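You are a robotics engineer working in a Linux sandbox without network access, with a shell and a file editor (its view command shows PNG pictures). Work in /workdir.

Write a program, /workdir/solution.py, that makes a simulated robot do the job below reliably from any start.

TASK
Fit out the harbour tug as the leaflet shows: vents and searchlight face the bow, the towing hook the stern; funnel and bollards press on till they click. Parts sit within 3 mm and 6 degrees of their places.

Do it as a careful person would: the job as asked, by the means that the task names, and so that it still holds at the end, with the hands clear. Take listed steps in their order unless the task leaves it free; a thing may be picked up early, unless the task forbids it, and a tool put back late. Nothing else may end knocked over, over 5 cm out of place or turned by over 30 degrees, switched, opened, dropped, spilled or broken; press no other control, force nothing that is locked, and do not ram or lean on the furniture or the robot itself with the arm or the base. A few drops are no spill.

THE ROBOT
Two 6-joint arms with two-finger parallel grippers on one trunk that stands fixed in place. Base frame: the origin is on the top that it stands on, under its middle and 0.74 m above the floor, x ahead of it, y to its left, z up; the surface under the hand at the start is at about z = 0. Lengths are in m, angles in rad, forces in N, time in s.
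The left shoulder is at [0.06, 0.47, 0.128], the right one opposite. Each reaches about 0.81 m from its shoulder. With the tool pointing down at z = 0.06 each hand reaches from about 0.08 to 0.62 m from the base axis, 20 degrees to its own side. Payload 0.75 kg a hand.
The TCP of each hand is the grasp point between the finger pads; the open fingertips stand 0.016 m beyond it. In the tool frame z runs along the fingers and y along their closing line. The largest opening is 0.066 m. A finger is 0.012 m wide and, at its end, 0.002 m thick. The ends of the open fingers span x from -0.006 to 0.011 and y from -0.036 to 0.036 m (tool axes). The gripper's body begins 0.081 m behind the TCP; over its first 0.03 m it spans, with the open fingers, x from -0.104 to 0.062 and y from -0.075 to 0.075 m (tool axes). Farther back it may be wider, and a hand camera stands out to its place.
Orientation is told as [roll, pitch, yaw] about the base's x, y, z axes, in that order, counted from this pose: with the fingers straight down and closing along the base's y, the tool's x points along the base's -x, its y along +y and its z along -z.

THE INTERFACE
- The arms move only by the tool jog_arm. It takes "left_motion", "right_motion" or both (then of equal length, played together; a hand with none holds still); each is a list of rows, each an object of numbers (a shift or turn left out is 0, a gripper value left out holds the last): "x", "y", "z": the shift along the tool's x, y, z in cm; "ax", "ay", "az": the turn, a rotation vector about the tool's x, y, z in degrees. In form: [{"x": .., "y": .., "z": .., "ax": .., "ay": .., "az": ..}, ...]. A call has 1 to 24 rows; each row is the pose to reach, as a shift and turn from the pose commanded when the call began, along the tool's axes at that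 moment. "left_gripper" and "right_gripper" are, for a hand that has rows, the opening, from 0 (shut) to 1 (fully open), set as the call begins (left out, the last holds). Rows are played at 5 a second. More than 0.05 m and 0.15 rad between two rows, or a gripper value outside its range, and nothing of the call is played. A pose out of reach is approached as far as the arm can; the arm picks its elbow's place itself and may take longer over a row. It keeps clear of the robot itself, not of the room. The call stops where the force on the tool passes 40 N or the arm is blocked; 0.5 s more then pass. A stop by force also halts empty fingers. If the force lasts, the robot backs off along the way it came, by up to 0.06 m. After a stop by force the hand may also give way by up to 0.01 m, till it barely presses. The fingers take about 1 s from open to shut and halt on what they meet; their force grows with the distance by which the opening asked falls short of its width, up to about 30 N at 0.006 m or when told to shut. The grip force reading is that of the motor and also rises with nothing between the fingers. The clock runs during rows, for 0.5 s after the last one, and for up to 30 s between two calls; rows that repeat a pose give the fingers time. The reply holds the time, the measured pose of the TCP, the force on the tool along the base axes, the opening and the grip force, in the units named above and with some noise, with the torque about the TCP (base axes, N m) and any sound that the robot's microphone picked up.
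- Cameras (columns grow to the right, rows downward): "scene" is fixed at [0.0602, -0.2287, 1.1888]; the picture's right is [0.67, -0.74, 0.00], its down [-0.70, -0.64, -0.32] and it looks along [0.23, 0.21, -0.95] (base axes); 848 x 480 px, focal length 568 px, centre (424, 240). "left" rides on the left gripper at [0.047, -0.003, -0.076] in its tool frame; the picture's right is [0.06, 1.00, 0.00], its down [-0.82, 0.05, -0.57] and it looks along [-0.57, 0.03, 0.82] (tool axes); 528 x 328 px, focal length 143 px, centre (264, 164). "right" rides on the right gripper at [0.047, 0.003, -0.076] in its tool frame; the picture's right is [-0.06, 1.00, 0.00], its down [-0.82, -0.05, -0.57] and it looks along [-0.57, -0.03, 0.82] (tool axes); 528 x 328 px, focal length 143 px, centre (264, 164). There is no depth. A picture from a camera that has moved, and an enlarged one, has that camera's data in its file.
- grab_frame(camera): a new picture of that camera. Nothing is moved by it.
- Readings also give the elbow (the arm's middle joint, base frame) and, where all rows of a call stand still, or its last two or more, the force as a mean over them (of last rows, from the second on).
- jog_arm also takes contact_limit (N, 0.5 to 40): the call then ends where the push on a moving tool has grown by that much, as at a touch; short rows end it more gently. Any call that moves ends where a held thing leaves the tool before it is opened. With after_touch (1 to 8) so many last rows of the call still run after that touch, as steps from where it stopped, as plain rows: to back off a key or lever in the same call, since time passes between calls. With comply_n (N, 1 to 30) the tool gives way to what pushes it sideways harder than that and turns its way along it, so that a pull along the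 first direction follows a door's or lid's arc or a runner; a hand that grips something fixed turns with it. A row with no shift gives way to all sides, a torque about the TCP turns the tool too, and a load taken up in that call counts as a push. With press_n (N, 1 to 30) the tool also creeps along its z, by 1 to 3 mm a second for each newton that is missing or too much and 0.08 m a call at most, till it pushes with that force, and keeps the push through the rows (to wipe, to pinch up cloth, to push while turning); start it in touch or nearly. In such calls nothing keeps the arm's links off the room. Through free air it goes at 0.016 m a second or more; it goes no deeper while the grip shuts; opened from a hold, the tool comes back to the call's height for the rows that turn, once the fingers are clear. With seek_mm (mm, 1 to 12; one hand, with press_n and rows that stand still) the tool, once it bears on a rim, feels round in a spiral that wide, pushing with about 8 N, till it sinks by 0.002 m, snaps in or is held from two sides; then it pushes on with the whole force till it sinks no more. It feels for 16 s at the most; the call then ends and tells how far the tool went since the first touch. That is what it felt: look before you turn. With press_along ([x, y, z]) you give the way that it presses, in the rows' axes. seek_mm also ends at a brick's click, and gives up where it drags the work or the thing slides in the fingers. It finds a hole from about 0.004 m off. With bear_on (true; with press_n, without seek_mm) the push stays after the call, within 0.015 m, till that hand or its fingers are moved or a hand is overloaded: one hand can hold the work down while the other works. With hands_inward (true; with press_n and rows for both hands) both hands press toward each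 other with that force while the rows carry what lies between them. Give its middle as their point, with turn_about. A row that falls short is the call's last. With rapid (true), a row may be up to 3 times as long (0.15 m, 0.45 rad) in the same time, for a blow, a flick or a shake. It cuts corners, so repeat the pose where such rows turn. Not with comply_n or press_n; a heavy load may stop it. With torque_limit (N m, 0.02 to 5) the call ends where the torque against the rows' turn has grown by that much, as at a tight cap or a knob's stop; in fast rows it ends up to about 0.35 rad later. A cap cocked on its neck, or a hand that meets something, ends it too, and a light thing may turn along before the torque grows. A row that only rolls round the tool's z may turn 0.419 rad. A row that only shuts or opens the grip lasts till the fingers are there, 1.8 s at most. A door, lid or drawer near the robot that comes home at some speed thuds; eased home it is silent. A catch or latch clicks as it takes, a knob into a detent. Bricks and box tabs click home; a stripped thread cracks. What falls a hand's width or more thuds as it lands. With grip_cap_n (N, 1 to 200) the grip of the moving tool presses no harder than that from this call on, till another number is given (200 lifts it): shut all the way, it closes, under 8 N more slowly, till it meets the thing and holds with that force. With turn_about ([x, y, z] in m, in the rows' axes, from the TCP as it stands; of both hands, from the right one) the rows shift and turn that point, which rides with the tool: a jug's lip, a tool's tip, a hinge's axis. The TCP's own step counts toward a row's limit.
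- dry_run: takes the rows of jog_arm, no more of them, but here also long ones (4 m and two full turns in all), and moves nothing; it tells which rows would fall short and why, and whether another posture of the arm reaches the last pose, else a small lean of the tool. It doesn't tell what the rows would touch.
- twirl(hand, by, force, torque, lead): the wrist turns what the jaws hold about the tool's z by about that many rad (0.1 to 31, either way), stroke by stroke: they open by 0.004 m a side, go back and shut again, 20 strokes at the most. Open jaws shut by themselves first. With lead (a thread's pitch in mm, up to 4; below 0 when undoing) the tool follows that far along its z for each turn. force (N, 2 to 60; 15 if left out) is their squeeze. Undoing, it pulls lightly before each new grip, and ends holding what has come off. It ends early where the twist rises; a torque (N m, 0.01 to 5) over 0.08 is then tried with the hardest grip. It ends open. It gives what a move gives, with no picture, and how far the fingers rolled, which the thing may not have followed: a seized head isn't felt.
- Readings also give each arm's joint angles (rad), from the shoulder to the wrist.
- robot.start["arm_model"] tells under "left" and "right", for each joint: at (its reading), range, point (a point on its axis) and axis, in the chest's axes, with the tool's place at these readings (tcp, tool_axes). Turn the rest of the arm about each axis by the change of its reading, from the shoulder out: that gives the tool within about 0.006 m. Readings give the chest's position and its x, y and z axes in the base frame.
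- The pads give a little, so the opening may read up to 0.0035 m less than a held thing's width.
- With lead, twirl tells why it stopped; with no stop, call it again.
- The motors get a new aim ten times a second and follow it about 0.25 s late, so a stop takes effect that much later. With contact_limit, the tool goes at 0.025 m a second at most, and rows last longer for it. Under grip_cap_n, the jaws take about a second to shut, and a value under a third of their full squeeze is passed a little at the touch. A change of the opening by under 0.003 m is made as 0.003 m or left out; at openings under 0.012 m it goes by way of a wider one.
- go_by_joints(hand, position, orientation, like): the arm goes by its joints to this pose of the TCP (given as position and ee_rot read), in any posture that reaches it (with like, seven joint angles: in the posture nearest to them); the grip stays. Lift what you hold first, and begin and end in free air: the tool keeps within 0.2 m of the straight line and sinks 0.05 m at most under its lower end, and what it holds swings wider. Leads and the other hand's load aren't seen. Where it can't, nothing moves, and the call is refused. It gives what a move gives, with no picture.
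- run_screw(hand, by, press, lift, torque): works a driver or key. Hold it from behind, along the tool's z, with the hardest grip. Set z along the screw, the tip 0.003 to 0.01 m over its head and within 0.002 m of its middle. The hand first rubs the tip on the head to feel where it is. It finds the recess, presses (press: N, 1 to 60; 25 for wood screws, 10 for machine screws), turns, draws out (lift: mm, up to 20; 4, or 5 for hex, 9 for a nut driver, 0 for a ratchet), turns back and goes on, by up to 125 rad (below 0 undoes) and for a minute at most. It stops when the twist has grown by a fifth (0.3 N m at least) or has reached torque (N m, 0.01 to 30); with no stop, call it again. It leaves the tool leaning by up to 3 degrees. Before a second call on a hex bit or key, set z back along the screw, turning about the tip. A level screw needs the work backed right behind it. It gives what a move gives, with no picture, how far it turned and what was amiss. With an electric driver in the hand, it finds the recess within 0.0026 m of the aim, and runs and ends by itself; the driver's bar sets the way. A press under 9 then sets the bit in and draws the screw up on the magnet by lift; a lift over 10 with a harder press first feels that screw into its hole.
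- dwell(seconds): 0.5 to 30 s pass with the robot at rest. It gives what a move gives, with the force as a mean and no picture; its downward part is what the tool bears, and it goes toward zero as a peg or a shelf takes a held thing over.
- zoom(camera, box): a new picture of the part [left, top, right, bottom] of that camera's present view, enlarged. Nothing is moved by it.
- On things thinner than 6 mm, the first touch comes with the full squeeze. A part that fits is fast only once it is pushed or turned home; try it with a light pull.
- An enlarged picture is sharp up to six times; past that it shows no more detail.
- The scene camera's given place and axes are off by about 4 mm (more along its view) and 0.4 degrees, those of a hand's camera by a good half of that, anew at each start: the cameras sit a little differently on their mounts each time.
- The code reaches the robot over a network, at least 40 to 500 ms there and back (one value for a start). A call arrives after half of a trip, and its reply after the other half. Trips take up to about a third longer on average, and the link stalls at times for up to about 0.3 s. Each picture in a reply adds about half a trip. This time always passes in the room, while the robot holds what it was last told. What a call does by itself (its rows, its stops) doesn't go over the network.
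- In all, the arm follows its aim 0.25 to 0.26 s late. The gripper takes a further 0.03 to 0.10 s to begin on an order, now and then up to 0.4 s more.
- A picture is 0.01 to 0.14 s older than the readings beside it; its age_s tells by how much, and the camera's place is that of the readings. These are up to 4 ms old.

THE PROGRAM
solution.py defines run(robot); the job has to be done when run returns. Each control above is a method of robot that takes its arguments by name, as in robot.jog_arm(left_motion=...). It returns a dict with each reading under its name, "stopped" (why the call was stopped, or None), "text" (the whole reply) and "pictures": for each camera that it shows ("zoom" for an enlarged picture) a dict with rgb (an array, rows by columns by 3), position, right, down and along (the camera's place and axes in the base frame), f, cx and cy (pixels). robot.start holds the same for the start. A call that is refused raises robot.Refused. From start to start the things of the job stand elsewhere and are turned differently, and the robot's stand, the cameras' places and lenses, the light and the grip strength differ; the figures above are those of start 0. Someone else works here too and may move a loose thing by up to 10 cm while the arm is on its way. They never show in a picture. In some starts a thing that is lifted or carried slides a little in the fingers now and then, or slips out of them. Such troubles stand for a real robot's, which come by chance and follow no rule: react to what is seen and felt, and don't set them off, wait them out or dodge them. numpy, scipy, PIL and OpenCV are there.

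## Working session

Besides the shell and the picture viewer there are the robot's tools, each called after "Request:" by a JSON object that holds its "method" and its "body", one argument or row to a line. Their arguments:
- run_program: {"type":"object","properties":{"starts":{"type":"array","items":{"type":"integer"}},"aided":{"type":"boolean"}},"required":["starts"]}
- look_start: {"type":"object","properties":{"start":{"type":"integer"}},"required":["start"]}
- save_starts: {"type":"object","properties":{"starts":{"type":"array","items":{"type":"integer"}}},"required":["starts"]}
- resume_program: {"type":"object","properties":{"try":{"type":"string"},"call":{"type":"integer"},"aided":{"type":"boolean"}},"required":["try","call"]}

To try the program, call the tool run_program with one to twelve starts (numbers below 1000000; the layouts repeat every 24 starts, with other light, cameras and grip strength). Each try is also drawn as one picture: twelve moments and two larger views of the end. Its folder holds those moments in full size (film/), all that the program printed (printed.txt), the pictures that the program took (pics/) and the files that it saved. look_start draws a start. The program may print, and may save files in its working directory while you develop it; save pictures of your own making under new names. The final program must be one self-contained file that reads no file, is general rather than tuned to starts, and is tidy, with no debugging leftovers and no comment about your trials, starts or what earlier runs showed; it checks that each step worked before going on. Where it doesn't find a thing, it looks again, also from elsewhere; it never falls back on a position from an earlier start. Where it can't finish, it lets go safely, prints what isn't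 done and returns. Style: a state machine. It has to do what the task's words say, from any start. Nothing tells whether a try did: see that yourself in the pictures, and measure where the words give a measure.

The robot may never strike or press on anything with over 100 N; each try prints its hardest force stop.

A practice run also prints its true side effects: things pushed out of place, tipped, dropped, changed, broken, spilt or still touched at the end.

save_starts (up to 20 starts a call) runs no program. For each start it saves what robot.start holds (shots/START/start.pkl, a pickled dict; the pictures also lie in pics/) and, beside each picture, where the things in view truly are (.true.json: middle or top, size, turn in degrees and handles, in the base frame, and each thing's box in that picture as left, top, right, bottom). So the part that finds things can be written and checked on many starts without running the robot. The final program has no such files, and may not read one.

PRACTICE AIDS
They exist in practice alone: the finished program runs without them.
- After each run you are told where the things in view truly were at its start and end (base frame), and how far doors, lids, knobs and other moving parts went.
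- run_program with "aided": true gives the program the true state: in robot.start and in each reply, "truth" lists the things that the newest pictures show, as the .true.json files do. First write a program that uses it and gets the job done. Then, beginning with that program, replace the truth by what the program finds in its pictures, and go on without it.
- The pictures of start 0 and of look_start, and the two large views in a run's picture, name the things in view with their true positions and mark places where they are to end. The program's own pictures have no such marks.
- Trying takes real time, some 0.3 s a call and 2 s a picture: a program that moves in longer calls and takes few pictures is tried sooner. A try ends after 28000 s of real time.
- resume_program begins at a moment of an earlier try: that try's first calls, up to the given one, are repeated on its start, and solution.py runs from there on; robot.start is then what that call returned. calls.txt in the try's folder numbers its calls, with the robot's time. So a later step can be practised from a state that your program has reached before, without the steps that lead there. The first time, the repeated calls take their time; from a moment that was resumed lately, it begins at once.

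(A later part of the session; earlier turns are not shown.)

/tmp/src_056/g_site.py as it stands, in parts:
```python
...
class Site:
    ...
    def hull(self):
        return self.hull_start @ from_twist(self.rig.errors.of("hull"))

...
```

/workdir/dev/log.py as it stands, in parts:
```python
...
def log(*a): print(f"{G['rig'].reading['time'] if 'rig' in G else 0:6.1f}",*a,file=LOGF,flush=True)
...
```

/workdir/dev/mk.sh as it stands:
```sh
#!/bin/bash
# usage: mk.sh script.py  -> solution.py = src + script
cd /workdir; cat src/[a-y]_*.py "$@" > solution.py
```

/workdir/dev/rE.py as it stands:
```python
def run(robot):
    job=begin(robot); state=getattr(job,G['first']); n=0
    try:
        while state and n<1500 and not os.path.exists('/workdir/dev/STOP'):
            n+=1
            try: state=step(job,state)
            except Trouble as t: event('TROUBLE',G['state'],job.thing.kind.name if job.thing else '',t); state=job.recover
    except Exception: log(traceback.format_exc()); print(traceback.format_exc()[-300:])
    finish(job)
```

Request:
{"method": "run_program", "body": {
  "starts": [3247,3248,3249,3250,3251,3252,3253,3254,3255,3256,3257,3258]
}}

```text
start 3247: the program ran to its end; ended at 1196 s after 797 calls; force stops 0; side effects: none; picture: runs/056_start3247/film.png
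truly, at the start (base frame, m): ballast weight middle [0.14, 0.234, 0.011], turned -35.0 degrees; drive motor middle [0.337, 0.423, 0.014], turned 7.0 degrees; battery pack middle [0.12, -0.15, 0.013], turned -154.0 degrees; radio receiver middle [0.088, -0.243, 0.011], turned 82.0 degrees; engine casing middle [0.286, 0.304, 0.023], turned 73.0 degrees; cowl vent middle [0.026, 0.187, 0.021], turned -28.0 degrees; cowl vent middle [0.155, 0.334, 0.021], turned -108.0 degrees; deckhouse middle [0.3, -0.248, 0.025], turned 72.0 degrees; wheelhouse middle [0.164, 0.004, 0.02], turned -56.0 degrees; wheelhouse roof middle [0.412, -0.036, 0.01], turned 115.0 degrees; tug searchlight middle [0.399, -0.243, 0.013], turned 29.0 degrees; mast middle [0.358, 0.039, 0.065], turned 44.0 degrees; anchor winch middle [0.169, -0.225, 0.015], turned 126.0 degrees; towing post middle [0.166, 0.069, 0.014], turned -125.0 degrees; lifeboat middle [0.401, 0.187, 0.013], turned 93.0 degrees; funnel middle [0.214, 0.445, 0.016], turned 0.0 degrees
truly, at the end (base frame, m): ballast weight middle [0.27, 0.088, 0.075], turned 90.0 degrees; battery pack middle [0.27, 0.028, 0.077], turned -89.0 degrees; radio receiver middle [0.27, -0.014, 0.075], turned 90.0 degrees; engine casing middle [0.27, 0.108, 0.087], turned -90.0 degrees; cowl vent middle [0.252, 0.131, 0.121], turned -90.0 degrees; cowl vent middle [0.288, 0.131, 0.121], turned -90.0 degrees; deckhouse middle [0.27, 0.008, 0.089], turned -90.0 degrees; wheelhouse middle [0.27, -0.008, 0.126], turned -90.0 degrees; wheelhouse roof middle [0.271, -0.008, 0.15], turned 90.0 degrees; tug searchlight middle [0.271, -0.008, 0.164], turned -90.0 degrees; mast middle [0.27, -0.06, 0.143], turned 90.0 degrees; anchor winch middle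 [0.27, -0.105, 0.093], turned 90.0 degrees; towing post middle [0.27, 0.174, 0.092], turned -89.0 degrees; lifeboat middle [0.27, 0.225, 0.091], turned 90.0 degrees; funnel middle [0.27, 0.088, 0.131], turned -149.0 degrees; deck bollard middle [0.31, -0.072, 0.089], turned -156.0 degrees
The tug is fitted out.
fitted 20 time 1196.0 real 1465 cpu 101

start 3248: the program ran to its end; ended at 1196 s after 904 calls; force stops 0; side effects: none; picture: runs/056_start3248/film.png
truly, at the start (base frame, m): ballast weight middle [0.078, -0.078, 0.011], turned -67.0 degrees; drive motor middle [0.517, 0.038, 0.014], turned 159.0 degrees; battery pack middle [0.26, -0.082, 0.013], turned -123.0 degrees; radio receiver middle [0.239, -0.001, 0.011], turned -52.0 degrees; engine casing middle [0.395, 0.362, 0.023], turned -102.0 degrees; cowl vent middle [0.224, 0.292, 0.021], turned -137.0 degrees; cowl vent middle [0.477, 0.158, 0.021], turned 157.0 degrees; deckhouse middle [0.49, -0.063, 0.025], turned 17.0 degrees; wheelhouse middle [0.414, -0.364, 0.02], turned 37.0 degrees; wheelhouse roof middle [0.32, -0.336, 0.01], turned 136.0 degrees; tug searchlight middle [0.21, -0.194, 0.013], turned -75.0 degrees; mast middle [0.454, -0.223, 0.065], turned 89.0 degrees; anchor winch middle [0.145, -0.266, 0.015], turned -90.0 degrees; towing post middle [0.145, 0.146, 0.014], turned 61.0 degrees; lifeboat middle [0.481, 0.299, 0.013], turned -106.0 degrees; funnel middle [0.254, 0.166, 0.016], turned 2.0 degrees
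truly, at the end (base frame, m): ballast weight middle [0.37, 0.037, 0.075], turned 90.0 degrees; drive motor middle [0.37, 0.079, 0.078], turned -90.0 degrees; engine casing middle [0.37, 0.058, 0.087], turned -90.0 degrees; cowl vent middle [0.388, 0.081, 0.121], turned -90.0 degrees; cowl vent middle [0.352, 0.081, 0.121], turned -90.0 degrees; deckhouse middle [0.37, -0.043, 0.089], turned -90.0 degrees; wheelhouse middle [0.37, -0.059, 0.126], turned 90.0 degrees; wheelhouse roof middle [0.37, -0.058, 0.15], turned -90.0 degrees; tug searchlight middle [0.371, -0.059, 0.164], turned -91.0 degrees; mast middle [0.37, -0.11, 0.143], turned -90.0 degrees; anchor winch middle [0.37, -0.155, 0.093], turned -90.0 degrees; towing post middle [0.37, 0.124, 0.092], turned -90.0 degrees; lifeboat middle [0.37, 0.175, 0.091], turned 90.0 degrees; funnel middle [0.37, 0.038, 0.131], turned 179.0 degrees; deck bollard middle [0.407, 0.165, 0.089], turned -174.0 degrees; deck bollard middle [0.41, -0.122, 0.089], turned -168.0 degrees
The tug is fitted out.
fitted 20 time 1196.1 real 1489 cpu 98

start 3249: the program ran to its end; ended at 1496 s after 881 calls; force stops 0; side effects: none; picture: runs/056_start3249/film.png
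truly, at the start (base frame, m): ballast weight middle [0.233, -0.092, 0.011], turned -155.0 degrees; drive motor middle [0.397, 0.235, 0.014], turned -105.0 degrees; battery pack middle [0.189, 0.028, 0.013], turned 9.0 degrees; radio receiver middle [0.122, -0.064, 0.011], turned -125.0 degrees; engine casing middle [0.369, 0.398, 0.023], turned -41.0 degrees; cowl vent middle [0.498, 0.075, 0.021], turned 110.0 degrees; cowl vent middle [0.185, 0.128, 0.021], turned 65.0 degrees; deckhouse middle [0.425, -0.357, 0.025], turned -4.0 degrees; wheelhouse middle [0.265, 0.132, 0.02], turned -19.0 degrees; wheelhouse roof middle [0.069, -0.236, 0.01], turned 145.0 degrees; tug searchlight middle [0.324, -0.34, 0.013], turned -78.0 degrees; mast middle [0.439, -0.288, 0.065], turned -69.0 degrees; anchor winch middle [0.236, -0.252, 0.015], turned 91.0 degrees; towing post middle [0.485, -0.103, 0.014], turned 162.0 degrees; lifeboat middle [0.269, 0.322, 0.013], turned 7.0 degrees; funnel middle [0.223, 0.395, 0.016], turned 127.0 degrees
truly, at the end (base frame, m): ballast weight middle [0.37, 0.037, 0.075], turned -90.0 degrees; drive motor middle [0.37, 0.08, 0.078], turned -90.0 degrees; engine casing middle [0.37, 0.058, 0.087], turned -90.0 degrees; cowl vent middle [0.387, 0.081, 0.121], turned -90.0 degrees; cowl vent middle [0.352, 0.081, 0.121], turned -90.0 degrees; deckhouse middle [0.37, -0.042, 0.089], turned -90.0 degrees; wheelhouse middle [0.37, -0.058, 0.126], turned -90.0 degrees; wheelhouse roof middle [0.37, -0.057, 0.15], turned 90.0 degrees; tug searchlight middle [0.37, -0.058, 0.164], turned -91.0 degrees; mast middle [0.37, -0.11, 0.143], turned -90.0 degrees; anchor winch middle [0.37, -0.155, 0.093], turned 90.0 degrees; towing post middle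 [0.37, 0.124, 0.092], turned -89.0 degrees; lifeboat middle [0.37, 0.175, 0.091], turned 90.0 degrees; funnel middle [0.37, 0.038, 0.131], turned -176.0 degrees; deck bollard middle [0.41, -0.122, 0.089], turned -174.0 degrees; deck bollard middle [0.33, -0.122, 0.089], turned -4.0 degrees
The tug is fitted out.
fitted 20 time 1496.0 real 1746 cpu 123

start 3250: the program ran to its end; ended at 1365 s after 874 calls; force stops 0; side effects: none; picture: runs/056_start3250/film.png
truly, at the start (base frame, m): ballast weight middle [0.122, 0.011, 0.011], turned 130.0 degrees; drive motor middle [0.206, 0.201, 0.014], turned -110.0 degrees; battery pack middle [0.093, -0.172, 0.013], turned 50.0 degrees; radio receiver middle [0.16, -0.061, 0.011], turned -42.0 degrees; engine casing middle [0.313, 0.321, 0.023], turned -89.0 degrees; cowl vent middle [0.105, 0.18, 0.021], turned -71.0 degrees; cowl vent middle [0.213, 0.265, 0.021], turned 139.0 degrees; deckhouse middle [0.214, -0.239, 0.025], turned -124.0 degrees; wheelhouse middle [0.421, -0.064, 0.02], turned 150.0 degrees; wheelhouse roof middle [0.536, -0.248, 0.01], turned 172.0 degrees; tug searchlight middle [0.168, -0.118, 0.013], turned 102.0 degrees; mast middle [0.42, 0.024, 0.065], turned -14.0 degrees; anchor winch middle [0.026, -0.119, 0.015], turned -161.0 degrees; towing post middle [0.377, 0.132, 0.014], turned -53.0 degrees; lifeboat middle [-0.007, 0.177, 0.013], turned -156.0 degrees; funnel middle [0.367, 0.056, 0.016], turned -90.0 degrees
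truly, at the end (base frame, m): battery pack middle [0.27, -0.022, 0.077], turned 89.0 degrees; engine casing middle [0.27, 0.058, 0.087], turned -90.0 degrees; cowl vent middle [0.288, 0.081, 0.121], turned -90.0 degrees; cowl vent middle [0.252, 0.081, 0.121], turned -90.0 degrees; deckhouse middle [0.269, -0.043, 0.089], turned -90.0 degrees; wheelhouse middle [0.269, -0.058, 0.126], turned -90.0 degrees; wheelhouse roof middle [0.269, -0.058, 0.15], turned -90.0 degrees; tug searchlight middle [0.269, -0.058, 0.164], turned -90.0 degrees; mast middle [0.27, -0.11, 0.143], turned 90.0 degrees; anchor winch middle [0.27, -0.155, 0.093], turned -89.0 degrees; towing post middle [0.27, 0.124, 0.092], turned -90.0 degrees; lifeboat middle [0.27, 0.175, 0.091], turned 91.0 degrees; funnel middle [0.27, 0.038, 0.131], turned -118.0 degrees; deck bollard middle [0.307, 0.165, 0.089], turned -130.0 degrees; deck bollard middle [0.233, 0.165, 0.089], turned -12.0 degrees; deck bollard middle [0.31, -0.122, 0.089], turned -171.0 degrees
The tug is fitted out.
fitted 20 time 1364.3 real 1601 cpu 101

start 3251: the program ran to its end; ended at 1363 s after 921 calls; force stops 0; side effects: none; picture: runs/056_start3251/film.png
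truly, at the start (base frame, m): ballast weight middle [0.226, 0.144, 0.011], turned -83.0 degrees; drive motor middle [0.439, 0.121, 0.014], turned -177.0 degrees; battery pack middle [0.053, -0.095, 0.013], turned -173.0 degrees; radio receiver middle [0.252, -0.448, 0.011], turned -39.0 degrees; engine casing middle [0.204, 0.275, 0.023], turned 63.0 degrees; cowl vent middle [0.207, -0.143, 0.021], turned -63.0 degrees; cowl vent middle [0.201, 0.03, 0.021], turned -102.0 degrees; deckhouse middle [0.369, -0.358, 0.025], turned 168.0 degrees; wheelhouse middle [0.142, -0.302, 0.02], turned -101.0 degrees; wheelhouse roof middle [-0.051, -0.285, 0.01], turned -112.0 degrees; tug searchlight middle [0.232, -0.015, 0.013], turned -134.0 degrees; mast middle [0.44, -0.249, 0.065], turned -149.0 degrees; anchor winch middle [0.195, -0.201, 0.015], turned 111.0 degrees; towing post middle [0.153, -0.03, 0.014], turned -40.0 degrees; lifeboat middle [0.426, -0.001, 0.013], turned 0.0 degrees; funnel middle [0.331, 0.233, 0.016], turned 8.0 degrees
truly, at the end (base frame, m): ballast weight middle [0.32, -0.062, 0.075], turned 90.0 degrees; engine casing middle [0.32, -0.042, 0.087], turned -90.0 degrees; cowl vent middle [0.302, -0.018, 0.121], turned -91.0 degrees; cowl vent middle [0.338, -0.019, 0.121], turned -91.0 degrees; deckhouse middle [0.32, -0.142, 0.089], turned -90.0 degrees; wheelhouse middle [0.32, -0.158, 0.126], turned 90.0 degrees; wheelhouse roof middle [0.32, -0.157, 0.15], turned -90.0 degrees; tug searchlight middle [0.321, -0.158, 0.164], turned -91.0 degrees; mast middle [0.32, -0.21, 0.143], turned -90.0 degrees; anchor winch middle [0.32, -0.255, 0.093], turned -90.0 degrees; towing post middle [0.32, 0.024, 0.092], turned -90.0 degrees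; lifeboat middle [0.32, 0.075, 0.091], turned 90.0 degrees; funnel middle [0.32, -0.062, 0.131], turned 137.0 degrees; deck bollard middle [0.357, 0.065, 0.089], turned -159.0 degrees; deck bollard middle [0.36, -0.222, 0.089], turned -130.0 degrees; deck bollard middle [0.28, -0.222, 0.089], turned -28.0 degrees
The tug is fitted out.
fitted 20 time 1363.0 real 1672 cpu 95

start 3252: the program ran to its end; ended at 1167 s after 913 calls; force stops 0; side effects: none; picture: runs/056_start3252/film.png
truly, at the start (base frame, m): ballast weight middle [0.15, -0.06, 0.011], turned 86.0 degrees; drive motor middle [0.472, -0.003, 0.014], turned 143.0 degrees; battery pack middle [0.415, -0.286, 0.013], turned 146.0 degrees; radio receiver middle [0.263, -0.214, 0.011], turned 18.0 degrees; engine casing middle [0.356, 0.339, 0.023], turned -25.0 degrees; cowl vent middle [0.185, 0.289, 0.021], turned -29.0 degrees; cowl vent middle [0.224, -0.023, 0.021], turned 135.0 degrees; deckhouse middle [0.509, -0.144, 0.025], turned -26.0 degrees; wheelhouse middle [0.25, -0.297, 0.02], turned 176.0 degrees; wheelhouse roof middle [0.422, -0.423, 0.01], turned 172.0 degrees; tug searchlight middle [0.309, -0.249, 0.013], turned 8.0 degrees; mast middle [0.234, -0.096, 0.065], turned -9.0 degrees; anchor winch middle [0.111, -0.237, 0.015], turned -59.0 degrees; towing post middle [0.193, 0.226, 0.014], turned -131.0 degrees; lifeboat middle [0.291, 0.185, 0.013], turned -28.0 degrees; funnel middle [0.507, 0.178, 0.016], turned -147.0 degrees
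truly, at the end (base frame, m): engine casing middle [0.371, 0.008, 0.087], turned -90.0 degrees; cowl vent middle [0.353, 0.031, 0.121], turned -90.0 degrees; cowl vent middle [0.389, 0.031, 0.121], turned -92.0 degrees; deckhouse middle [0.37, -0.092, 0.089], turned -90.0 degrees; wheelhouse middle [0.37, -0.109, 0.126], turned -90.0 degrees; wheelhouse roof middle [0.37, -0.109, 0.15], turned -90.0 degrees; tug searchlight middle [0.37, -0.109, 0.164], turned -90.0 degrees; mast middle [0.37, -0.16, 0.143], turned -91.0 degrees; anchor winch middle [0.37, -0.205, 0.093], turned 90.0 degrees; towing post middle [0.37, 0.074, 0.092], turned -90.0 degrees; lifeboat middle [0.37, 0.125, 0.091], turned -90.0 degrees; funnel middle [0.371, -0.012, 0.131], turned -154.0 degrees; deck bollard middle [0.333, 0.115, 0.089], turned 153.0 degrees; deck bollard middle [0.41, -0.172, 0.089], turned -55.0 degrees; deck bollard middle [0.407, 0.115, 0.089], turned 178.0 degrees; deck bollard middle [0.33, -0.172, 0.089], turned -166.0 degrees
The tug is fitted out.
fitted 20 time 1167.0 real 1488 cpu 120

start 3253: the program ran to its end; ended at 1684 s after 1079 calls; force stops 0; side effects: none; picture: runs/056_start3253/film.png
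truly, at the start (base frame, m): ballast weight middle [0.036, -0.264, 0.011], turned 150.0 degrees; drive motor middle [0.228, 0.075, 0.014], turned 138.0 degrees; battery pack middle [0.49, -0.204, 0.013], turned -177.0 degrees; radio receiver middle [0.273, -0.529, 0.011], turned 19.0 degrees; engine casing middle [0.125, 0.115, 0.023], turned 74.0 degrees; cowl vent middle [0.32, 0.263, 0.021], turned -172.0 degrees; cowl vent middle [0.171, -0.15, 0.021], turned 101.0 degrees; deckhouse middle [0.426, -0.503, 0.025], turned 112.0 degrees; wheelhouse middle [0.049, -0.166, 0.02], turned 93.0 degrees; wheelhouse roof middle [0.522, -0.285, 0.01], turned -169.0 degrees; tug searchlight middle [0.191, -0.215, 0.013], turned 15.0 degrees; mast middle [0.534, -0.407, 0.065], turned -162.0 degrees; anchor winch middle [0.178, -0.387, 0.015], turned -17.0 degrees; towing post middle [0.518, 0.095, 0.014], turned -146.0 degrees; lifeboat middle [0.478, 0.041, 0.013], turned -5.0 degrees; funnel middle [0.288, 0.008, 0.016], turned -101.0 degrees
truly, at the end (base frame, m): engine casing middle [0.37, -0.091, 0.087], turned -90.0 degrees; cowl vent middle [0.353, -0.068, 0.121], turned -90.0 degrees; cowl vent middle [0.388, -0.068, 0.121], turned -89.0 degrees; deckhouse middle [0.37, -0.193, 0.089], turned -90.0 degrees; wheelhouse middle [0.37, -0.208, 0.126], turned -90.0 degrees; wheelhouse roof middle [0.371, -0.208, 0.15], turned 90.0 degrees; tug searchlight middle [0.37, -0.209, 0.164], turned -90.0 degrees; mast middle [0.37, -0.26, 0.143], turned -89.0 degrees; anchor winch middle [0.37, -0.305, 0.093], turned -90.0 degrees; towing post middle [0.37, -0.026, 0.092], turned -90.0 degrees; lifeboat middle [0.37, 0.025, 0.091], turned -90.0 degrees; funnel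 middle [0.37, -0.111, 0.131], turned -79.0 degrees; deck bollard middle [0.33, -0.272, 0.089], turned -14.0 degrees; deck bollard middle [0.333, 0.015, 0.089], turned -77.0 degrees; deck bollard middle [0.407, 0.015, 0.089], turned 22.0 degrees; deck bollard middle [0.41, -0.272, 0.089], turned 108.0 degrees
The tug is fitted out.
fitted 20 time 1683.9 real 2010 cpu 193

start 3254: the program ran to its end; ended at 1233 s after 841 calls; force stops 0; side effects: none; picture: runs/056_start3254/film.png
truly, at the start (base frame, m): ballast weight middle [0.245, 0.342, 0.011], turned 33.0 degrees; drive motor middle [0.247, 0.157, 0.014], turned 3.0 degrees; battery pack middle [0.295, -0.201, 0.013], turned 86.0 degrees; radio receiver middle [0.15, -0.05, 0.011], turned 81.0 degrees; engine casing middle [0.121, 0.302, 0.023], turned 97.0 degrees; cowl vent middle [0.441, 0.233, 0.021], turned 131.0 degrees; cowl vent middle [0.15, 0.183, 0.021], turned 39.0 degrees; deckhouse middle [0.273, -0.337, 0.025], turned 89.0 degrees; wheelhouse middle [0.26, 0.057, 0.02], turned -132.0 degrees; wheelhouse roof middle [0.64, -0.238, 0.01], turned -129.0 degrees; tug searchlight middle [0.086, -0.081, 0.013], turned -22.0 degrees; mast middle [0.472, -0.3, 0.065], turned -97.0 degrees; anchor winch middle [0.0, -0.207, 0.015], turned -63.0 degrees; towing post middle [0.314, 0.249, 0.014], turned 126.0 degrees; lifeboat middle [0.484, 0.125, 0.013], turned 97.0 degrees; funnel middle [0.476, -0.121, 0.016], turned -165.0 degrees
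truly, at the end (base frame, m): ballast weight middle [0.37, -0.012, 0.075], turned 90.0 degrees; drive motor middle [0.37, 0.03, 0.078], turned 90.0 degrees; battery pack middle [0.37, -0.072, 0.077], turned 91.0 degrees; radio receiver middle [0.37, -0.113, 0.075], turned -90.0 degrees; engine casing middle [0.37, 0.009, 0.087], turned -90.0 degrees; cowl vent middle [0.388, 0.032, 0.121], turned -90.0 degrees; cowl vent middle [0.352, 0.032, 0.121], turned -90.0 degrees; deckhouse middle [0.37, -0.092, 0.089], turned -90.0 degrees; wheelhouse middle [0.37, -0.108, 0.126], turned 90.0 degrees; wheelhouse roof middle [0.37, -0.108, 0.15], turned -90.0 degrees; tug searchlight middle [0.37, -0.109, 0.164], turned -90.0 degrees; mast middle [0.37, -0.16, 0.143], turned 90.0 degrees; anchor winch middle [0.37, -0.205, 0.093], turned 90.0 degrees; towing post middle [0.37, 0.074, 0.092], turned -90.0 degrees; lifeboat middle [0.37, 0.125, 0.091], turned -90.0 degrees; funnel middle [0.37, -0.011, 0.131], turned -141.0 degrees
The tug is fitted out.
fitted 20 time 1233.1 real 1497 cpu 106

start 3255: the program ran to its end; ended at 1084 s after 832 calls; force stops 0; side effects: none; picture: runs/056_start3255/film.png
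truly, at the start (base frame, m): ballast weight middle [0.247, 0.3, 0.011], turned -18.0 degrees; drive motor middle [0.048, 0.079, 0.014], turned 48.0 degrees; battery pack middle [0.253, 0.201, 0.013], turned 167.0 degrees; radio receiver middle [0.255, -0.31, 0.011], turned 92.0 degrees; engine casing middle [0.451, 0.073, 0.023], turned 102.0 degrees; cowl vent middle [0.433, 0.21, 0.021], turned 167.0 degrees; cowl vent middle [0.18, 0.286, 0.021], turned 90.0 degrees; deckhouse middle [0.325, -0.278, 0.025], turned 82.0 degrees; wheelhouse middle [0.045, -0.247, 0.02], turned 7.0 degrees; wheelhouse roof middle [0.199, -0.214, 0.01], turned -113.0 degrees; tug searchlight middle [0.13, -0.215, 0.013], turned 177.0 degrees; mast middle [0.17, -0.315, 0.065], turned -129.0 degrees; anchor winch middle [0.379, -0.377, 0.015], turned -104.0 degrees; towing post middle [0.167, 0.245, 0.014], turned 111.0 degrees; funnel middle [0.165, 0.045, 0.016], turned 63.0 degrees; deck bollard middle [0.02, -0.186, 0.008], turned 115.0 degrees
truly, at the end (base frame, m): drive motor middle [0.32, 0.08, 0.078], turned -90.0 degrees; radio receiver middle [0.32, -0.064, 0.075], turned -90.0 degrees; engine casing middle [0.319, 0.058, 0.087], turned -90.0 degrees; cowl vent middle [0.337, 0.082, 0.121], turned -90.0 degrees; cowl vent middle [0.301, 0.082, 0.121], turned -89.0 degrees; deckhouse middle [0.32, -0.043, 0.089], turned -90.0 degrees; wheelhouse middle [0.32, -0.059, 0.126], turned 90.0 degrees; wheelhouse roof middle [0.32, -0.058, 0.15], turned 90.0 degrees; tug searchlight middle [0.32, -0.058, 0.164], turned -90.0 degrees; mast middle [0.32, -0.11, 0.143], turned 90.0 degrees; anchor winch middle [0.32, -0.155, 0.093], turned 90.0 degrees; towing post middle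 [0.32, 0.124, 0.092], turned -89.0 degrees; lifeboat middle [0.32, 0.175, 0.091], turned 90.0 degrees; funnel middle [0.319, 0.038, 0.131], turned -161.0 degrees; deck bollard middle [0.283, 0.165, 0.089], turned 17.0 degrees; deck bollard middle [0.36, -0.122, 0.089], turned -124.0 degrees
The tug is fitted out.
fitted 20 time 1083.5 real 1344 cpu 81

start 3256: the program ran to its end; ended at 1218 s after 820 calls; force stops 0; side effects: none; picture: runs/056_start3256/film.png
truly, at the start (base frame, m): ballast weight middle [0.213, -0.066, 0.011], turned 11.0 degrees; drive motor middle [0.07, 0.15, 0.014], turned -20.0 degrees; battery pack middle [0.208, -0.202, 0.013], turned -18.0 degrees; radio receiver middle [0.208, 0.003, 0.011], turned 96.0 degrees; engine casing middle [0.335, 0.217, 0.023], turned -76.0 degrees; cowl vent middle [0.139, -0.132, 0.021], turned 123.0 degrees; cowl vent middle [0.459, 0.073, 0.021], turned -116.0 degrees; deckhouse middle [0.064, -0.225, 0.025], turned 154.0 degrees; wheelhouse middle [0.167, -0.287, 0.02], turned 126.0 degrees; wheelhouse roof middle [0.452, -0.144, 0.01], turned 15.0 degrees; tug searchlight middle [0.361, -0.392, 0.013], turned 49.0 degrees; mast middle [0.383, -0.328, 0.065], turned 67.0 degrees; anchor winch middle [0.093, -0.076, 0.015], turned -15.0 degrees; towing post middle [0.082, 0.031, 0.014], turned 9.0 degrees; lifeboat middle [0.204, 0.154, 0.013], turned -170.0 degrees; funnel middle [0.426, -0.054, 0.016], turned 117.0 degrees
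truly, at the end (base frame, m): ballast weight middle [0.32, -0.013, 0.075], turned -90.0 degrees; drive motor middle [0.32, 0.03, 0.078], turned -90.0 degrees; radio receiver middle [0.32, -0.113, 0.075], turned -90.0 degrees; engine casing middle [0.32, 0.009, 0.087], turned -90.0 degrees; cowl vent middle [0.302, 0.032, 0.121], turned -90.0 degrees; cowl vent middle [0.338, 0.032, 0.121], turned -90.0 degrees; deckhouse middle [0.319, -0.092, 0.089], turned -90.0 degrees; wheelhouse middle [0.32, -0.108, 0.126], turned -90.0 degrees; wheelhouse roof middle [0.32, -0.108, 0.15], turned -90.0 degrees; tug searchlight middle [0.32, -0.108, 0.164], turned -91.0 degrees; mast middle [0.32, -0.16, 0.143], turned -90.0 degrees; anchor winch middle [0.32, -0.205, 0.093], turned -90.0 degrees; towing post middle [0.32, 0.074, 0.092], turned -90.0 degrees; lifeboat middle [0.32, 0.125, 0.091], turned 90.0 degrees; funnel middle [0.32, -0.011, 0.131], turned -161.0 degrees; deck bollard middle [0.357, 0.115, 0.089], turned -153.0 degrees
The tug is fitted out.
fitted 20 time 1217.9 real 1472 cpu 87

start 3257: the program ran to its end; ended at 1258 s after 933 calls; force stops 0; side effects: none; picture: runs/056_start3257/film.png
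truly, at the start (base frame, m): ballast weight middle [0.194, -0.03, 0.011], turned -23.0 degrees; drive motor middle [0.1, 0.251, 0.014], turned -112.0 degrees; battery pack middle [0.451, -0.162, 0.013], turned -31.0 degrees; radio receiver middle [0.472, 0.028, 0.011], turned 78.0 degrees; engine casing middle [0.355, 0.265, 0.023], turned -74.0 degrees; cowl vent middle [0.408, 0.4, 0.021], turned 107.0 degrees; cowl vent middle [0.27, 0.264, 0.021], turned 155.0 degrees; deckhouse middle [0.462, -0.353, 0.025], turned -30.0 degrees; wheelhouse middle [0.158, -0.227, 0.02], turned 121.0 degrees; wheelhouse roof middle [0.141, -0.334, 0.01], turned 29.0 degrees; tug searchlight middle [0.448, -0.113, 0.013], turned 72.0 degrees; mast middle [0.249, -0.225, 0.065], turned 8.0 degrees; anchor winch middle [0.131, -0.132, 0.015], turned 171.0 degrees; towing post middle [0.477, -0.037, 0.014], turned 166.0 degrees; lifeboat middle [0.135, 0.336, 0.013], turned -154.0 degrees; funnel middle [0.438, 0.148, 0.016], turned -103.0 degrees
truly, at the end (base frame, m): ballast weight middle [0.32, 0.038, 0.075], turned 90.0 degrees; drive motor middle [0.32, 0.079, 0.078], turned 90.0 degrees; radio receiver middle [0.32, -0.064, 0.075], turned 89.0 degrees; engine casing middle [0.321, 0.058, 0.087], turned -90.0 degrees; cowl vent middle [0.303, 0.081, 0.121], turned -90.0 degrees; cowl vent middle [0.338, 0.081, 0.121], turned -90.0 degrees; deckhouse middle [0.32, -0.042, 0.089], turned -90.0 degrees; wheelhouse middle [0.32, -0.059, 0.126], turned 90.0 degrees; wheelhouse roof middle [0.32, -0.059, 0.15], turned -90.0 degrees; tug searchlight middle [0.32, -0.059, 0.164], turned -90.0 degrees; mast middle [0.32, -0.11, 0.143], turned -90.0 degrees; anchor winch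 middle [0.32, -0.155, 0.093], turned -90.0 degrees; towing post middle [0.32, 0.124, 0.092], turned -90.0 degrees; lifeboat middle [0.32, 0.175, 0.091], turned -90.0 degrees; funnel middle [0.321, 0.038, 0.131], turned 40.0 degrees; deck bollard middle [0.28, -0.122, 0.089], turned -21.0 degrees
The tug is fitted out.
fitted 20 time 1258.2 real 1637 cpu 177

start 3258: the program ran to its end; ended at 1373 s after 947 calls; force stops 0; side effects: none; picture: runs/056_start3258/film.png
truly, at the start (base frame, m): ballast weight middle [0.14, 0.196, 0.011], turned -38.0 degrees; drive motor middle [0.256, 0.298, 0.014], turned -126.0 degrees; battery pack middle [0.51, 0.081, 0.013], turned -62.0 degrees; radio receiver middle [0.258, -0.041, 0.011], turned 31.0 degrees; engine casing middle [0.355, 0.314, 0.023], turned -21.0 degrees; cowl vent middle [0.258, 0.021, 0.021], turned 70.0 degrees; cowl vent middle [0.241, 0.438, 0.021], turned 165.0 degrees; deckhouse middle [0.16, -0.121, 0.025], turned -15.0 degrees; wheelhouse middle [0.261, 0.146, 0.02], turned -179.0 degrees; wheelhouse roof middle [0.252, -0.268, 0.01], turned 75.0 degrees; tug searchlight middle [0.221, 0.012, 0.013], turned -75.0 degrees; mast middle [0.113, -0.202, 0.065], turned 23.0 degrees; anchor winch middle [0.28, -0.137, 0.015], turned 121.0 degrees; towing post middle [0.198, 0.35, 0.014], turned -72.0 degrees; lifeboat middle [0.057, 0.333, 0.013], turned 156.0 degrees; funnel middle [0.5, 0.31, 0.016], turned 128.0 degrees
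truly, at the end (base frame, m): ballast weight middle [0.37, 0.087, 0.075], turned -90.0 degrees; drive motor middle [0.37, 0.13, 0.078], turned -90.0 degrees; battery pack middle [0.37, 0.029, 0.077], turned -90.0 degrees; engine casing middle [0.37, 0.109, 0.087], turned -90.0 degrees; cowl vent middle [0.352, 0.132, 0.121], turned -90.0 degrees; cowl vent middle [0.389, 0.132, 0.121], turned -91.0 degrees; deckhouse middle [0.371, 0.007, 0.089], turned -90.0 degrees; wheelhouse middle [0.371, -0.009, 0.126], turned 90.0 degrees; wheelhouse roof middle [0.371, -0.009, 0.15], turned 90.0 degrees; tug searchlight middle [0.371, -0.009, 0.164], turned -90.0 degrees; mast middle [0.37, -0.06, 0.143], turned 90.0 degrees; anchor winch middle [0.37, -0.105, 0.093], turned -90.0 degrees; towing post middle [0.37, 0.174, 0.092], turned -90.0 degrees; lifeboat middle [0.37, 0.225, 0.091], turned -90.0 degrees; funnel middle [0.37, 0.089, 0.131], turned 112.0 degrees; deck bollard middle [0.333, 0.215, 0.089], turned 27.0 degrees
The tug is fitted out.
fitted 20 time 1372.5 real 1657 cpu 106
```

```bash
cd /workdir; rm -rf /tmp/src_056; cp -r src /tmp/src_056; for d in runs/056_*; do echo == ${d#runs/}; cut -c1-160 $d/events.txt; done
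```

```text
== 056_start3247

== 056_start3248
120s look_about drive motor
== 056_start3249
399s look_about bollard
== 056_start3250
202s    #67 seated False drive motor sup0.83 n472 tint0.36 sh1.00 s142 [-3.   0.1  1.6 -0.6 11.3  0.2] v [-417.]
== 056_start3251
212s TROUBLE carry ballast weight stopped in row 5 (left hand): the held thing left the tool; the commanded pose is now the measured one
214s find_dropped ballast weight
222s look_about ballast weight
241s look_about ballast weight
== 056_start3252
633s look_about bollard
== 056_start3253
412s shove bollard
463s look_about bollard
506s    grasp False bollard w 0.0 of 12.0
509s look_about bollard
546s    grasp False bollard w 0.0 of 12.0
549s look_about bollard
1033s TROUBLE pick bollard stopped in row 3 (left hand): the held thing left the tool; the commanded pose is now the measured one
1035s find_dropped bollard
1042s look_about bollard
== 056_start3254
1073s    #239 seated False wheelhouse roof sup0.74 n256 tint0.92 sh1.00 s106 [-1.6 -0.4 -0.7  0.3  0.   0.3] v [-283.]
== 056_start3255
124s    grasp False drive motor w 0.0 of 21.0
127s look_about drive motor
== 056_start3256
203s look_about ballast weight
613s    #152 seated False bollard sup0.66 n210 tint0.36 sh0.96 s40 [ 1.9  1.3  1.2  0.2 -0.1  0.1] v []
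== 056_start3257
173s TROUBLE carry ballast weight stopped in row 5 (left hand): the held thing left the tool; the commanded pose is now the measured one
175s find_dropped ballast weight
181s look_about ballast weight
221s    grasp False ballast weight w 0.0 of 34.0
224s look_about ballast weight
596s look_about bollard
== 056_start3258
1225s    #293 seated False wheelhouse roof sup0.84 n250 tint0.92 sh1.00 s132 [ 1.2  1.8  0.   0.1 -0.1  0.1] v [-299.]
```

```bash
cd /workdir; cat > dev/inj2.py <<'E'
_ss=study_seated; INJ={}
def study_seated(site,shot,thing,seat):
    r=_ss(site,shot,thing,seat); k=site.slots.index(thing.slot) if thing.slot else -1
    late=round(site.hull()[0,3]/0.05-0.4)%2
    if not thing.kind.clicks and INJ.get(k,0)<3 and r.seated and (not late or G['job'].move is None):
        INJ[k]=INJ.get(k,0)+1; r.seated=False; log('   INJECT',late,thing.kind.name)
        if late: thing.slot.presses=2
        else: r.support=0.2
    return r
E
dev/mk.sh dev/log.py dev/inj2.py dev/rE.py
```

```text
(no output)
```

Request:
{"method": "run_program", "body": {
  "starts": [3272,3275,3276,3279]
}}

```text
start 3272: the program ran to its end; ended at 2350 s after 1708 calls; force stops 0; side effects: none; picture: runs/057_start3272/film.png
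truly, at the start (base frame, m): ballast weight middle [0.078, -0.078, 0.011], turned -67.0 degrees; drive motor middle [0.517, 0.038, 0.014], turned 159.0 degrees; battery pack middle [0.26, -0.082, 0.013], turned -123.0 degrees; radio receiver middle [0.239, -0.001, 0.011], turned -52.0 degrees; engine casing middle [0.395, 0.362, 0.023], turned -102.0 degrees; cowl vent middle [0.223, 0.292, 0.021], turned -137.0 degrees; cowl vent middle [0.477, 0.158, 0.021], turned 157.0 degrees; deckhouse middle [0.49, -0.063, 0.025], turned 17.0 degrees; wheelhouse middle [0.415, -0.364, 0.02], turned 37.0 degrees; wheelhouse roof middle [0.32, -0.335, 0.01], turned 136.0 degrees; tug searchlight middle [0.21, -0.194, 0.013], turned -75.0 degrees; mast middle [0.454, -0.223, 0.065], turned 89.0 degrees; anchor winch middle [0.145, -0.266, 0.015], turned -90.0 degrees; towing post middle [0.145, 0.146, 0.014], turned 61.0 degrees; lifeboat middle [0.481, 0.299, 0.013], turned -106.0 degrees; funnel middle [0.254, 0.166, 0.016], turned 2.0 degrees
truly, at the end (base frame, m): ballast weight middle [0.37, 0.037, 0.075], turned 90.0 degrees; drive motor middle [0.37, 0.08, 0.078], turned 90.0 degrees; engine casing middle [0.37, 0.059, 0.087], turned -90.0 degrees; cowl vent middle [0.388, 0.082, 0.121], turned -90.0 degrees; cowl vent middle [0.352, 0.083, 0.121], turned -90.0 degrees; deckhouse middle [0.37, -0.042, 0.089], turned -90.0 degrees; wheelhouse middle [0.37, -0.059, 0.126], turned -90.0 degrees; wheelhouse roof middle [0.37, -0.059, 0.15], turned 90.0 degrees; tug searchlight middle [0.37, -0.059, 0.164], turned -90.0 degrees; mast middle [0.37, -0.11, 0.143], turned -90.0 degrees; anchor winch middle [0.37, -0.155, 0.093], turned 90.0 degrees; towing post middle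 [0.37, 0.124, 0.092], turned -90.0 degrees; lifeboat middle [0.37, 0.175, 0.091], turned -90.0 degrees; funnel middle [0.37, 0.039, 0.131], turned -158.0 degrees; deck bollard middle [0.407, 0.165, 0.089], turned 141.0 degrees; deck bollard middle [0.41, -0.122, 0.089], turned -164.0 degrees
The tug is fitted out.
fitted 20 time 2349.6 real 2569 cpu 139

start 3275: the program ran to its end; ended at 4433 s after 3488 calls; force stops 0; side effects: none; picture: runs/057_start3275/film.png
truly, at the start (base frame, m): ballast weight middle [0.226, 0.144, 0.011], turned -83.0 degrees; drive motor middle [0.439, 0.121, 0.014], turned -177.0 degrees; battery pack middle [0.053, -0.095, 0.013], turned -173.0 degrees; radio receiver middle [0.252, -0.448, 0.011], turned -39.0 degrees; engine casing middle [0.204, 0.275, 0.023], turned 63.0 degrees; cowl vent middle [0.207, -0.143, 0.021], turned -63.0 degrees; cowl vent middle [0.201, 0.03, 0.021], turned -102.0 degrees; deckhouse middle [0.369, -0.358, 0.025], turned 168.0 degrees; wheelhouse middle [0.142, -0.302, 0.02], turned -101.0 degrees; wheelhouse roof middle [-0.051, -0.285, 0.01], turned -112.0 degrees; tug searchlight middle [0.232, -0.015, 0.013], turned -134.0 degrees; mast middle [0.44, -0.249, 0.065], turned -149.0 degrees; anchor winch middle [0.195, -0.201, 0.015], turned 111.0 degrees; towing post middle [0.153, -0.03, 0.014], turned -40.0 degrees; lifeboat middle [0.426, -0.001, 0.013], turned 0.0 degrees; funnel middle [0.331, 0.233, 0.016], turned 8.0 degrees
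truly, at the end (base frame, m): engine casing middle [0.32, -0.042, 0.087], turned -90.0 degrees; cowl vent middle [0.302, -0.019, 0.121], turned -91.0 degrees; cowl vent middle [0.338, -0.019, 0.121], turned -90.0 degrees; deckhouse middle [0.32, -0.142, 0.089], turned -90.0 degrees; wheelhouse middle [0.32, -0.158, 0.126], turned -90.0 degrees; wheelhouse roof middle [0.319, -0.159, 0.15], turned -90.0 degrees; tug searchlight middle [0.32, -0.159, 0.164], turned -90.0 degrees; mast middle [0.24, -0.247, 0.055], turned -33.0 degrees; anchor winch middle [0.32, -0.255, 0.093], turned 89.0 degrees; towing post middle [0.32, 0.024, 0.092], turned -90.0 degrees; lifeboat middle [0.32, 0.075, 0.091], turned -90.0 degrees; funnel middle [0.32, -0.062, 0.131], turned 108.0 degrees; deck bollard middle [0.357, 0.065, 0.089], turned -163.0 degrees; deck bollard middle [0.36, -0.222, 0.089], turned -118.0 degrees; deck bollard middle [0.28, -0.222, 0.089], turned -31.0 degrees; deck bollard middle [0.283, 0.065, 0.089], turned -33.0 degrees
solution.py:1817: RuntimeWarning: Mean of empty slice.
  return view.look_up(layers, np.searchsorted(names, colours[some]), places).mean(1)
  ret = um.true_divide(
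Not fitted: mast
fitted 19 time 4433.4 real 5072 cpu 792

start 3276: the program ran to its end; ended at 2533 s after 1831 calls; force stops 0; side effects: none; picture: runs/057_start3276/film.png
truly, at the start (base frame, m): ballast weight middle [0.15, -0.06, 0.011], turned 86.0 degrees; drive motor middle [0.472, -0.003, 0.014], turned 143.0 degrees; battery pack middle [0.415, -0.286, 0.013], turned 146.0 degrees; radio receiver middle [0.263, -0.214, 0.011], turned 18.0 degrees; engine casing middle [0.356, 0.339, 0.023], turned -25.0 degrees; cowl vent middle [0.184, 0.289, 0.021], turned -29.0 degrees; cowl vent middle [0.224, -0.023, 0.021], turned 135.0 degrees; deckhouse middle [0.509, -0.144, 0.025], turned -26.0 degrees; wheelhouse middle [0.25, -0.296, 0.02], turned 176.0 degrees; wheelhouse roof middle [0.423, -0.423, 0.01], turned 172.0 degrees; tug searchlight middle [0.309, -0.249, 0.013], turned 8.0 degrees; mast middle [0.234, -0.096, 0.065], turned -9.0 degrees; anchor winch middle [0.111, -0.237, 0.015], turned -59.0 degrees; towing post middle [0.193, 0.226, 0.014], turned -131.0 degrees; lifeboat middle [0.291, 0.185, 0.013], turned -28.0 degrees; funnel middle [0.507, 0.178, 0.016], turned -147.0 degrees
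truly, at the end (base frame, m): ballast weight middle [0.37, -0.013, 0.075], turned -90.0 degrees; radio receiver middle [0.37, -0.113, 0.075], turned -90.0 degrees; engine casing middle [0.369, 0.009, 0.087], turned -90.0 degrees; cowl vent middle [0.352, 0.032, 0.121], turned -90.0 degrees; cowl vent middle [0.387, 0.033, 0.121], turned -90.0 degrees; deckhouse middle [0.37, -0.092, 0.089], turned -90.0 degrees; wheelhouse middle [0.37, -0.108, 0.126], turned 90.0 degrees; wheelhouse roof middle [0.37, -0.108, 0.15], turned 90.0 degrees; tug searchlight middle [0.37, -0.108, 0.164], turned -90.0 degrees; mast middle [0.37, -0.16, 0.143], turned -90.0 degrees; anchor winch middle [0.37, -0.205, 0.093], turned 90.0 degrees; towing post middle [0.37, 0.074, 0.092], turned -90.0 degrees; lifeboat middle [0.37, 0.125, 0.091], turned -90.0 degrees; funnel middle [0.369, -0.011, 0.131], turned -158.0 degrees; deck bollard middle [0.333, 0.115, 0.089], turned 178.0 degrees; deck bollard middle [0.41, -0.172, 0.089], turned 130.0 degrees
The tug is fitted out.
fitted 20 time 2533.3 real 2752 cpu 172

start 3279: the program ran to its end; ended at 3238 s after 2732 calls; force stops 0; side effects: none; picture: runs/057_start3279/film.png
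truly, at the start (base frame, m): ballast weight middle [0.247, 0.3, 0.011], turned -18.0 degrees; drive motor middle [0.048, 0.079, 0.014], turned 48.0 degrees; battery pack middle [0.253, 0.201, 0.013], turned 167.0 degrees; radio receiver middle [0.255, -0.31, 0.011], turned 92.0 degrees; engine casing middle [0.451, 0.073, 0.023], turned 102.0 degrees; cowl vent middle [0.433, 0.21, 0.021], turned 167.0 degrees; cowl vent middle [0.18, 0.286, 0.021], turned 90.0 degrees; deckhouse middle [0.325, -0.278, 0.025], turned 82.0 degrees; wheelhouse middle [0.045, -0.247, 0.02], turned 7.0 degrees; wheelhouse roof middle [0.199, -0.214, 0.01], turned -113.0 degrees; tug searchlight middle [0.13, -0.215, 0.013], turned 177.0 degrees; mast middle [0.17, -0.315, 0.065], turned -129.0 degrees; anchor winch middle [0.379, -0.377, 0.015], turned -104.0 degrees; towing post middle [0.167, 0.245, 0.014], turned 111.0 degrees; lifeboat middle [0.443, 0.261, 0.013], turned -177.0 degrees; funnel middle [0.165, 0.045, 0.016], turned 63.0 degrees
truly, at the end (base frame, m): engine casing middle [0.32, 0.058, 0.087], turned -90.0 degrees; cowl vent middle [0.338, 0.081, 0.121], turned -90.0 degrees; cowl vent middle [0.302, 0.081, 0.121], turned -90.0 degrees; deckhouse middle [0.32, -0.043, 0.089], turned -90.0 degrees; wheelhouse middle [0.32, -0.059, 0.126], turned 89.0 degrees; wheelhouse roof middle [0.32, -0.058, 0.15], turned -90.0 degrees; tug searchlight middle [0.32, -0.058, 0.164], turned -91.0 degrees; mast middle [0.32, -0.11, 0.143], turned 91.0 degrees; anchor winch middle [0.32, -0.155, 0.093], turned -90.0 degrees; towing post middle [0.32, 0.124, 0.092], turned -90.0 degrees; lifeboat middle [0.32, 0.175, 0.091], turned -90.0 degrees; funnel middle [0.32, 0.038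, 0.131], turned -160.0 degrees; deck bollard middle [0.283, 0.165, 0.089], turned 12.0 degrees; deck bollard middle [0.36, -0.122, 0.089], turned -88.0 degrees; deck bollard middle [0.357, 0.165, 0.089], turned 175.0 degrees; deck bollard middle [0.28, -0.122, 0.089], turned -19.0 degrees
The tug is fitted out.
fitted 20 time 3237.8 real 3697 cpu 306
```

```bash
cd /workdir; grep -v "seated False" runs/057_start3275/events.txt | cut -c1-150 | tr '\n' ';' | cut -c1-3500; echo; echo; grep -v "seated False" runs/057_start3279/events.txt | cut -c1-150 | tr '\n' ';' | cut -c1-2500; echo; grep -E " found " runs/057_start3275/log.txt | awk '$1>170' | cut -c1-100 | tail -50
```

```text
152s feel drive motor;176s mend drive motor;176s look_about drive motor;250s feel ballast weight;267s mend ballast weight;267s look_about ballast weight;314s feel battery pack;323s mend battery pack;323s look_about battery pack;372s feel radio receiver;381s mend radio receiver;381s look_about radio receiver;451s feel engine casing;472s mend engine casing;472s look_about engine casing;495s look_about engine casing;554s feel deckhouse;576s mend deckhouse;576s look_about deckhouse;891s feel anchor winch;901s mend anchor winch;901s look_about anchor winch;1054s feel lifeboat;1065s mend lifeboat;1065s look_about lifeboat;1149s feel towing post;1167s mend towing post;1167s look_about towing post;1247s feel cowl vent;1258s mend cowl vent;1258s look_about cowl vent;1348s feel cowl vent;1363s mend cowl vent;1363s look_about cowl vent;1545s feel wheelhouse;1557s mend wheelhouse;1557s look_about wheelhouse;1669s feel wheelhouse roof;1682s mend wheelhouse roof;1682s look_about wheelhouse roof;1824s feel searchlight;1836s mend searchlight;1836s look_about searchlight;1966s feel mast;1973s mend mast;1973s look_about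 mast;2021s look_about mast;2048s look_about mast;2550s look_about mast;2571s look_about mast;2615s look_about mast;3084s look_about mast;3105s look_about mast;3121s look_about mast;3605s look_about mast;3624s look_about mast;3641s look_about mast;4124s look_about mast;4172s look_about mast;4431s give_up ;


141s feel drive motor;158s mend drive motor;158s look_about drive motor;244s feel ballast weight;264s mend ballast weight;264s look_about ballast weight;276s look_about ballast weight;294s    grasp False ballast weight w 25.7 of 22.0;297s look_about ballast weight;1311s feel battery pack;1328s mend battery pack;1328s look_about battery pack;1411s feel radio receiver;1423s mend radio receiver;1423s look_about radio receiver;1504s feel engine casing;1524s mend engine casing;1524s look_about engine casing;1607s feel deckhouse;1630s mend deckhouse;1630s look_about deckhouse;1963s feel anchor winch;1979s mend anchor winch;1979s look_about anchor winch;2064s feel lifeboat;2076s mend lifeboat;2076s look_about lifeboat;2156s feel towing post;2166s mend towing post;2166s look_about towing post;2248s feel cowl vent;2259s mend cowl vent;2259s look_about cowl vent;2407s feel cowl vent;2430s mend cowl vent;2430s look_about cowl vent;2604s feel wheelhouse;2629s mend wheelhouse;2629s look_about wheelhouse;2785s feel wheelhouse roof;2806s mend wheelhouse roof;2806s look_about wheelhouse roof;2947s feel searchlight;2967s mend searchlight;2967s look_about searchlight;3113s feel mast;3122s mend mast;3122s look_about mast;

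 175.6    #72 found drive motor [318. -17.  79.] up1.0 sh1.00 True
 266.7    #94 found ballast weight [315. -62.  78.] up1.0 sh1.00 True
 322.8    #112 found battery pack [ 317. -121.   77.] up1.0 sh1.00 True
 381.1    #130 found radio receiver [ 318. -164.   75.] up1.0 sh1.00 True
 480.9    #160 found engine casing [327. -34. 137.] up0.0 sh1.00 True
 494.9    #162 found engine casing [318. -41.  87.] up1.0 sh1.00 True
 576.0    #180 found deckhouse [ 316. -142.   88.] up1.0 sh1.00 True
 901.0    #242 found anchor winch [ 317. -253.   92.] up1.0 sh1.00 True
1064.8    #287 found lifeboat [316.  76.  91.] up1.0 sh1.00 True
1167.1    #313 found towing post [317.  25.  92.] up1.0 sh1.00 True
1257.6    #343 found cowl vent [335. -17. 121.] up1.0 sh1.00 True
1368.0    #386 found cowl vent [298. -17. 121.] up1.0 sh1.00 True
1557.1    #440 found wheelhouse [ 318. -158.  125.] up1.0 sh1.00 True
1681.7    #495 found wheelhouse roof [ 312. -156.  154.] up1.0 sh1.00 True
1836.4    #557 found searchlight [ 318. -156.  163.] up1.0 sh1.00 True
1973.2    #608 found mast [ 260. -156.   99.] up0.2 sh1.00 True
2020.9    #624 found mast [ 253. -164.   91.] up0.1 sh1.00 True
2523.7    #864 found mast [ 264. -173.  102.] up0.1 sh1.00 True
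2559.3    #870 found mast [ 381. -140.   89.] up0.0 sh1.00 True
2585.2    #877 found mast [ 352. -119.  104.] up-0.2 sh1.00 True
2619.9    #881 found mast [ 258. -265.    7.] up-0.0 sh0.57 False
2822.8    #1008 found mast [ 258. -265.    7.] up-0.0 sh0.57 False
3050.6    #1138 found mast [354. -46.  92.] up0.1 sh1.00 True
3089.9    #1146 found mast [ 363. -120.  114.] up0.3 sh1.00 True
3111.1    #1153 found mast [390. -98.  92.] up0.1 sh1.00 True
3124.8    #1159 found mast [ 258. -265.    7.] up-0.0 sh0.57 False
3180.6    #1189 found mast [ 251. -181.   18.] up0.1 sh0.44 False
3354.1    #1282 found mast [ 258. -265.    7.] up-0.0 sh0.57 False
3587.9    #1407 found mast [362. -23.  98.] up0.2 sh1.00 True
3605.2    #1409 found mast [382. -75.  90.] up0.1 sh1.00 True
3628.6    #1415 found mast [ 353. -104.  114.] up0.0 sh1.00 True
3645.2    #1420 found mast [ 258. -265.    7.] up-0.0 sh0.57 False
3876.1    #1542 found mast [ 258. -265.    7.] up-0.0 sh0.57 False
4113.1    #1661 found mast [ 352. -109.  115.] up0.0 sh1.00 True
4138.5    #1668 found mast [261. -39.  91.] up0.1 sh1.00 True
4199.5    #1679 found mast [ 258. -265.    7.] up-0.0 sh0.57 False
```

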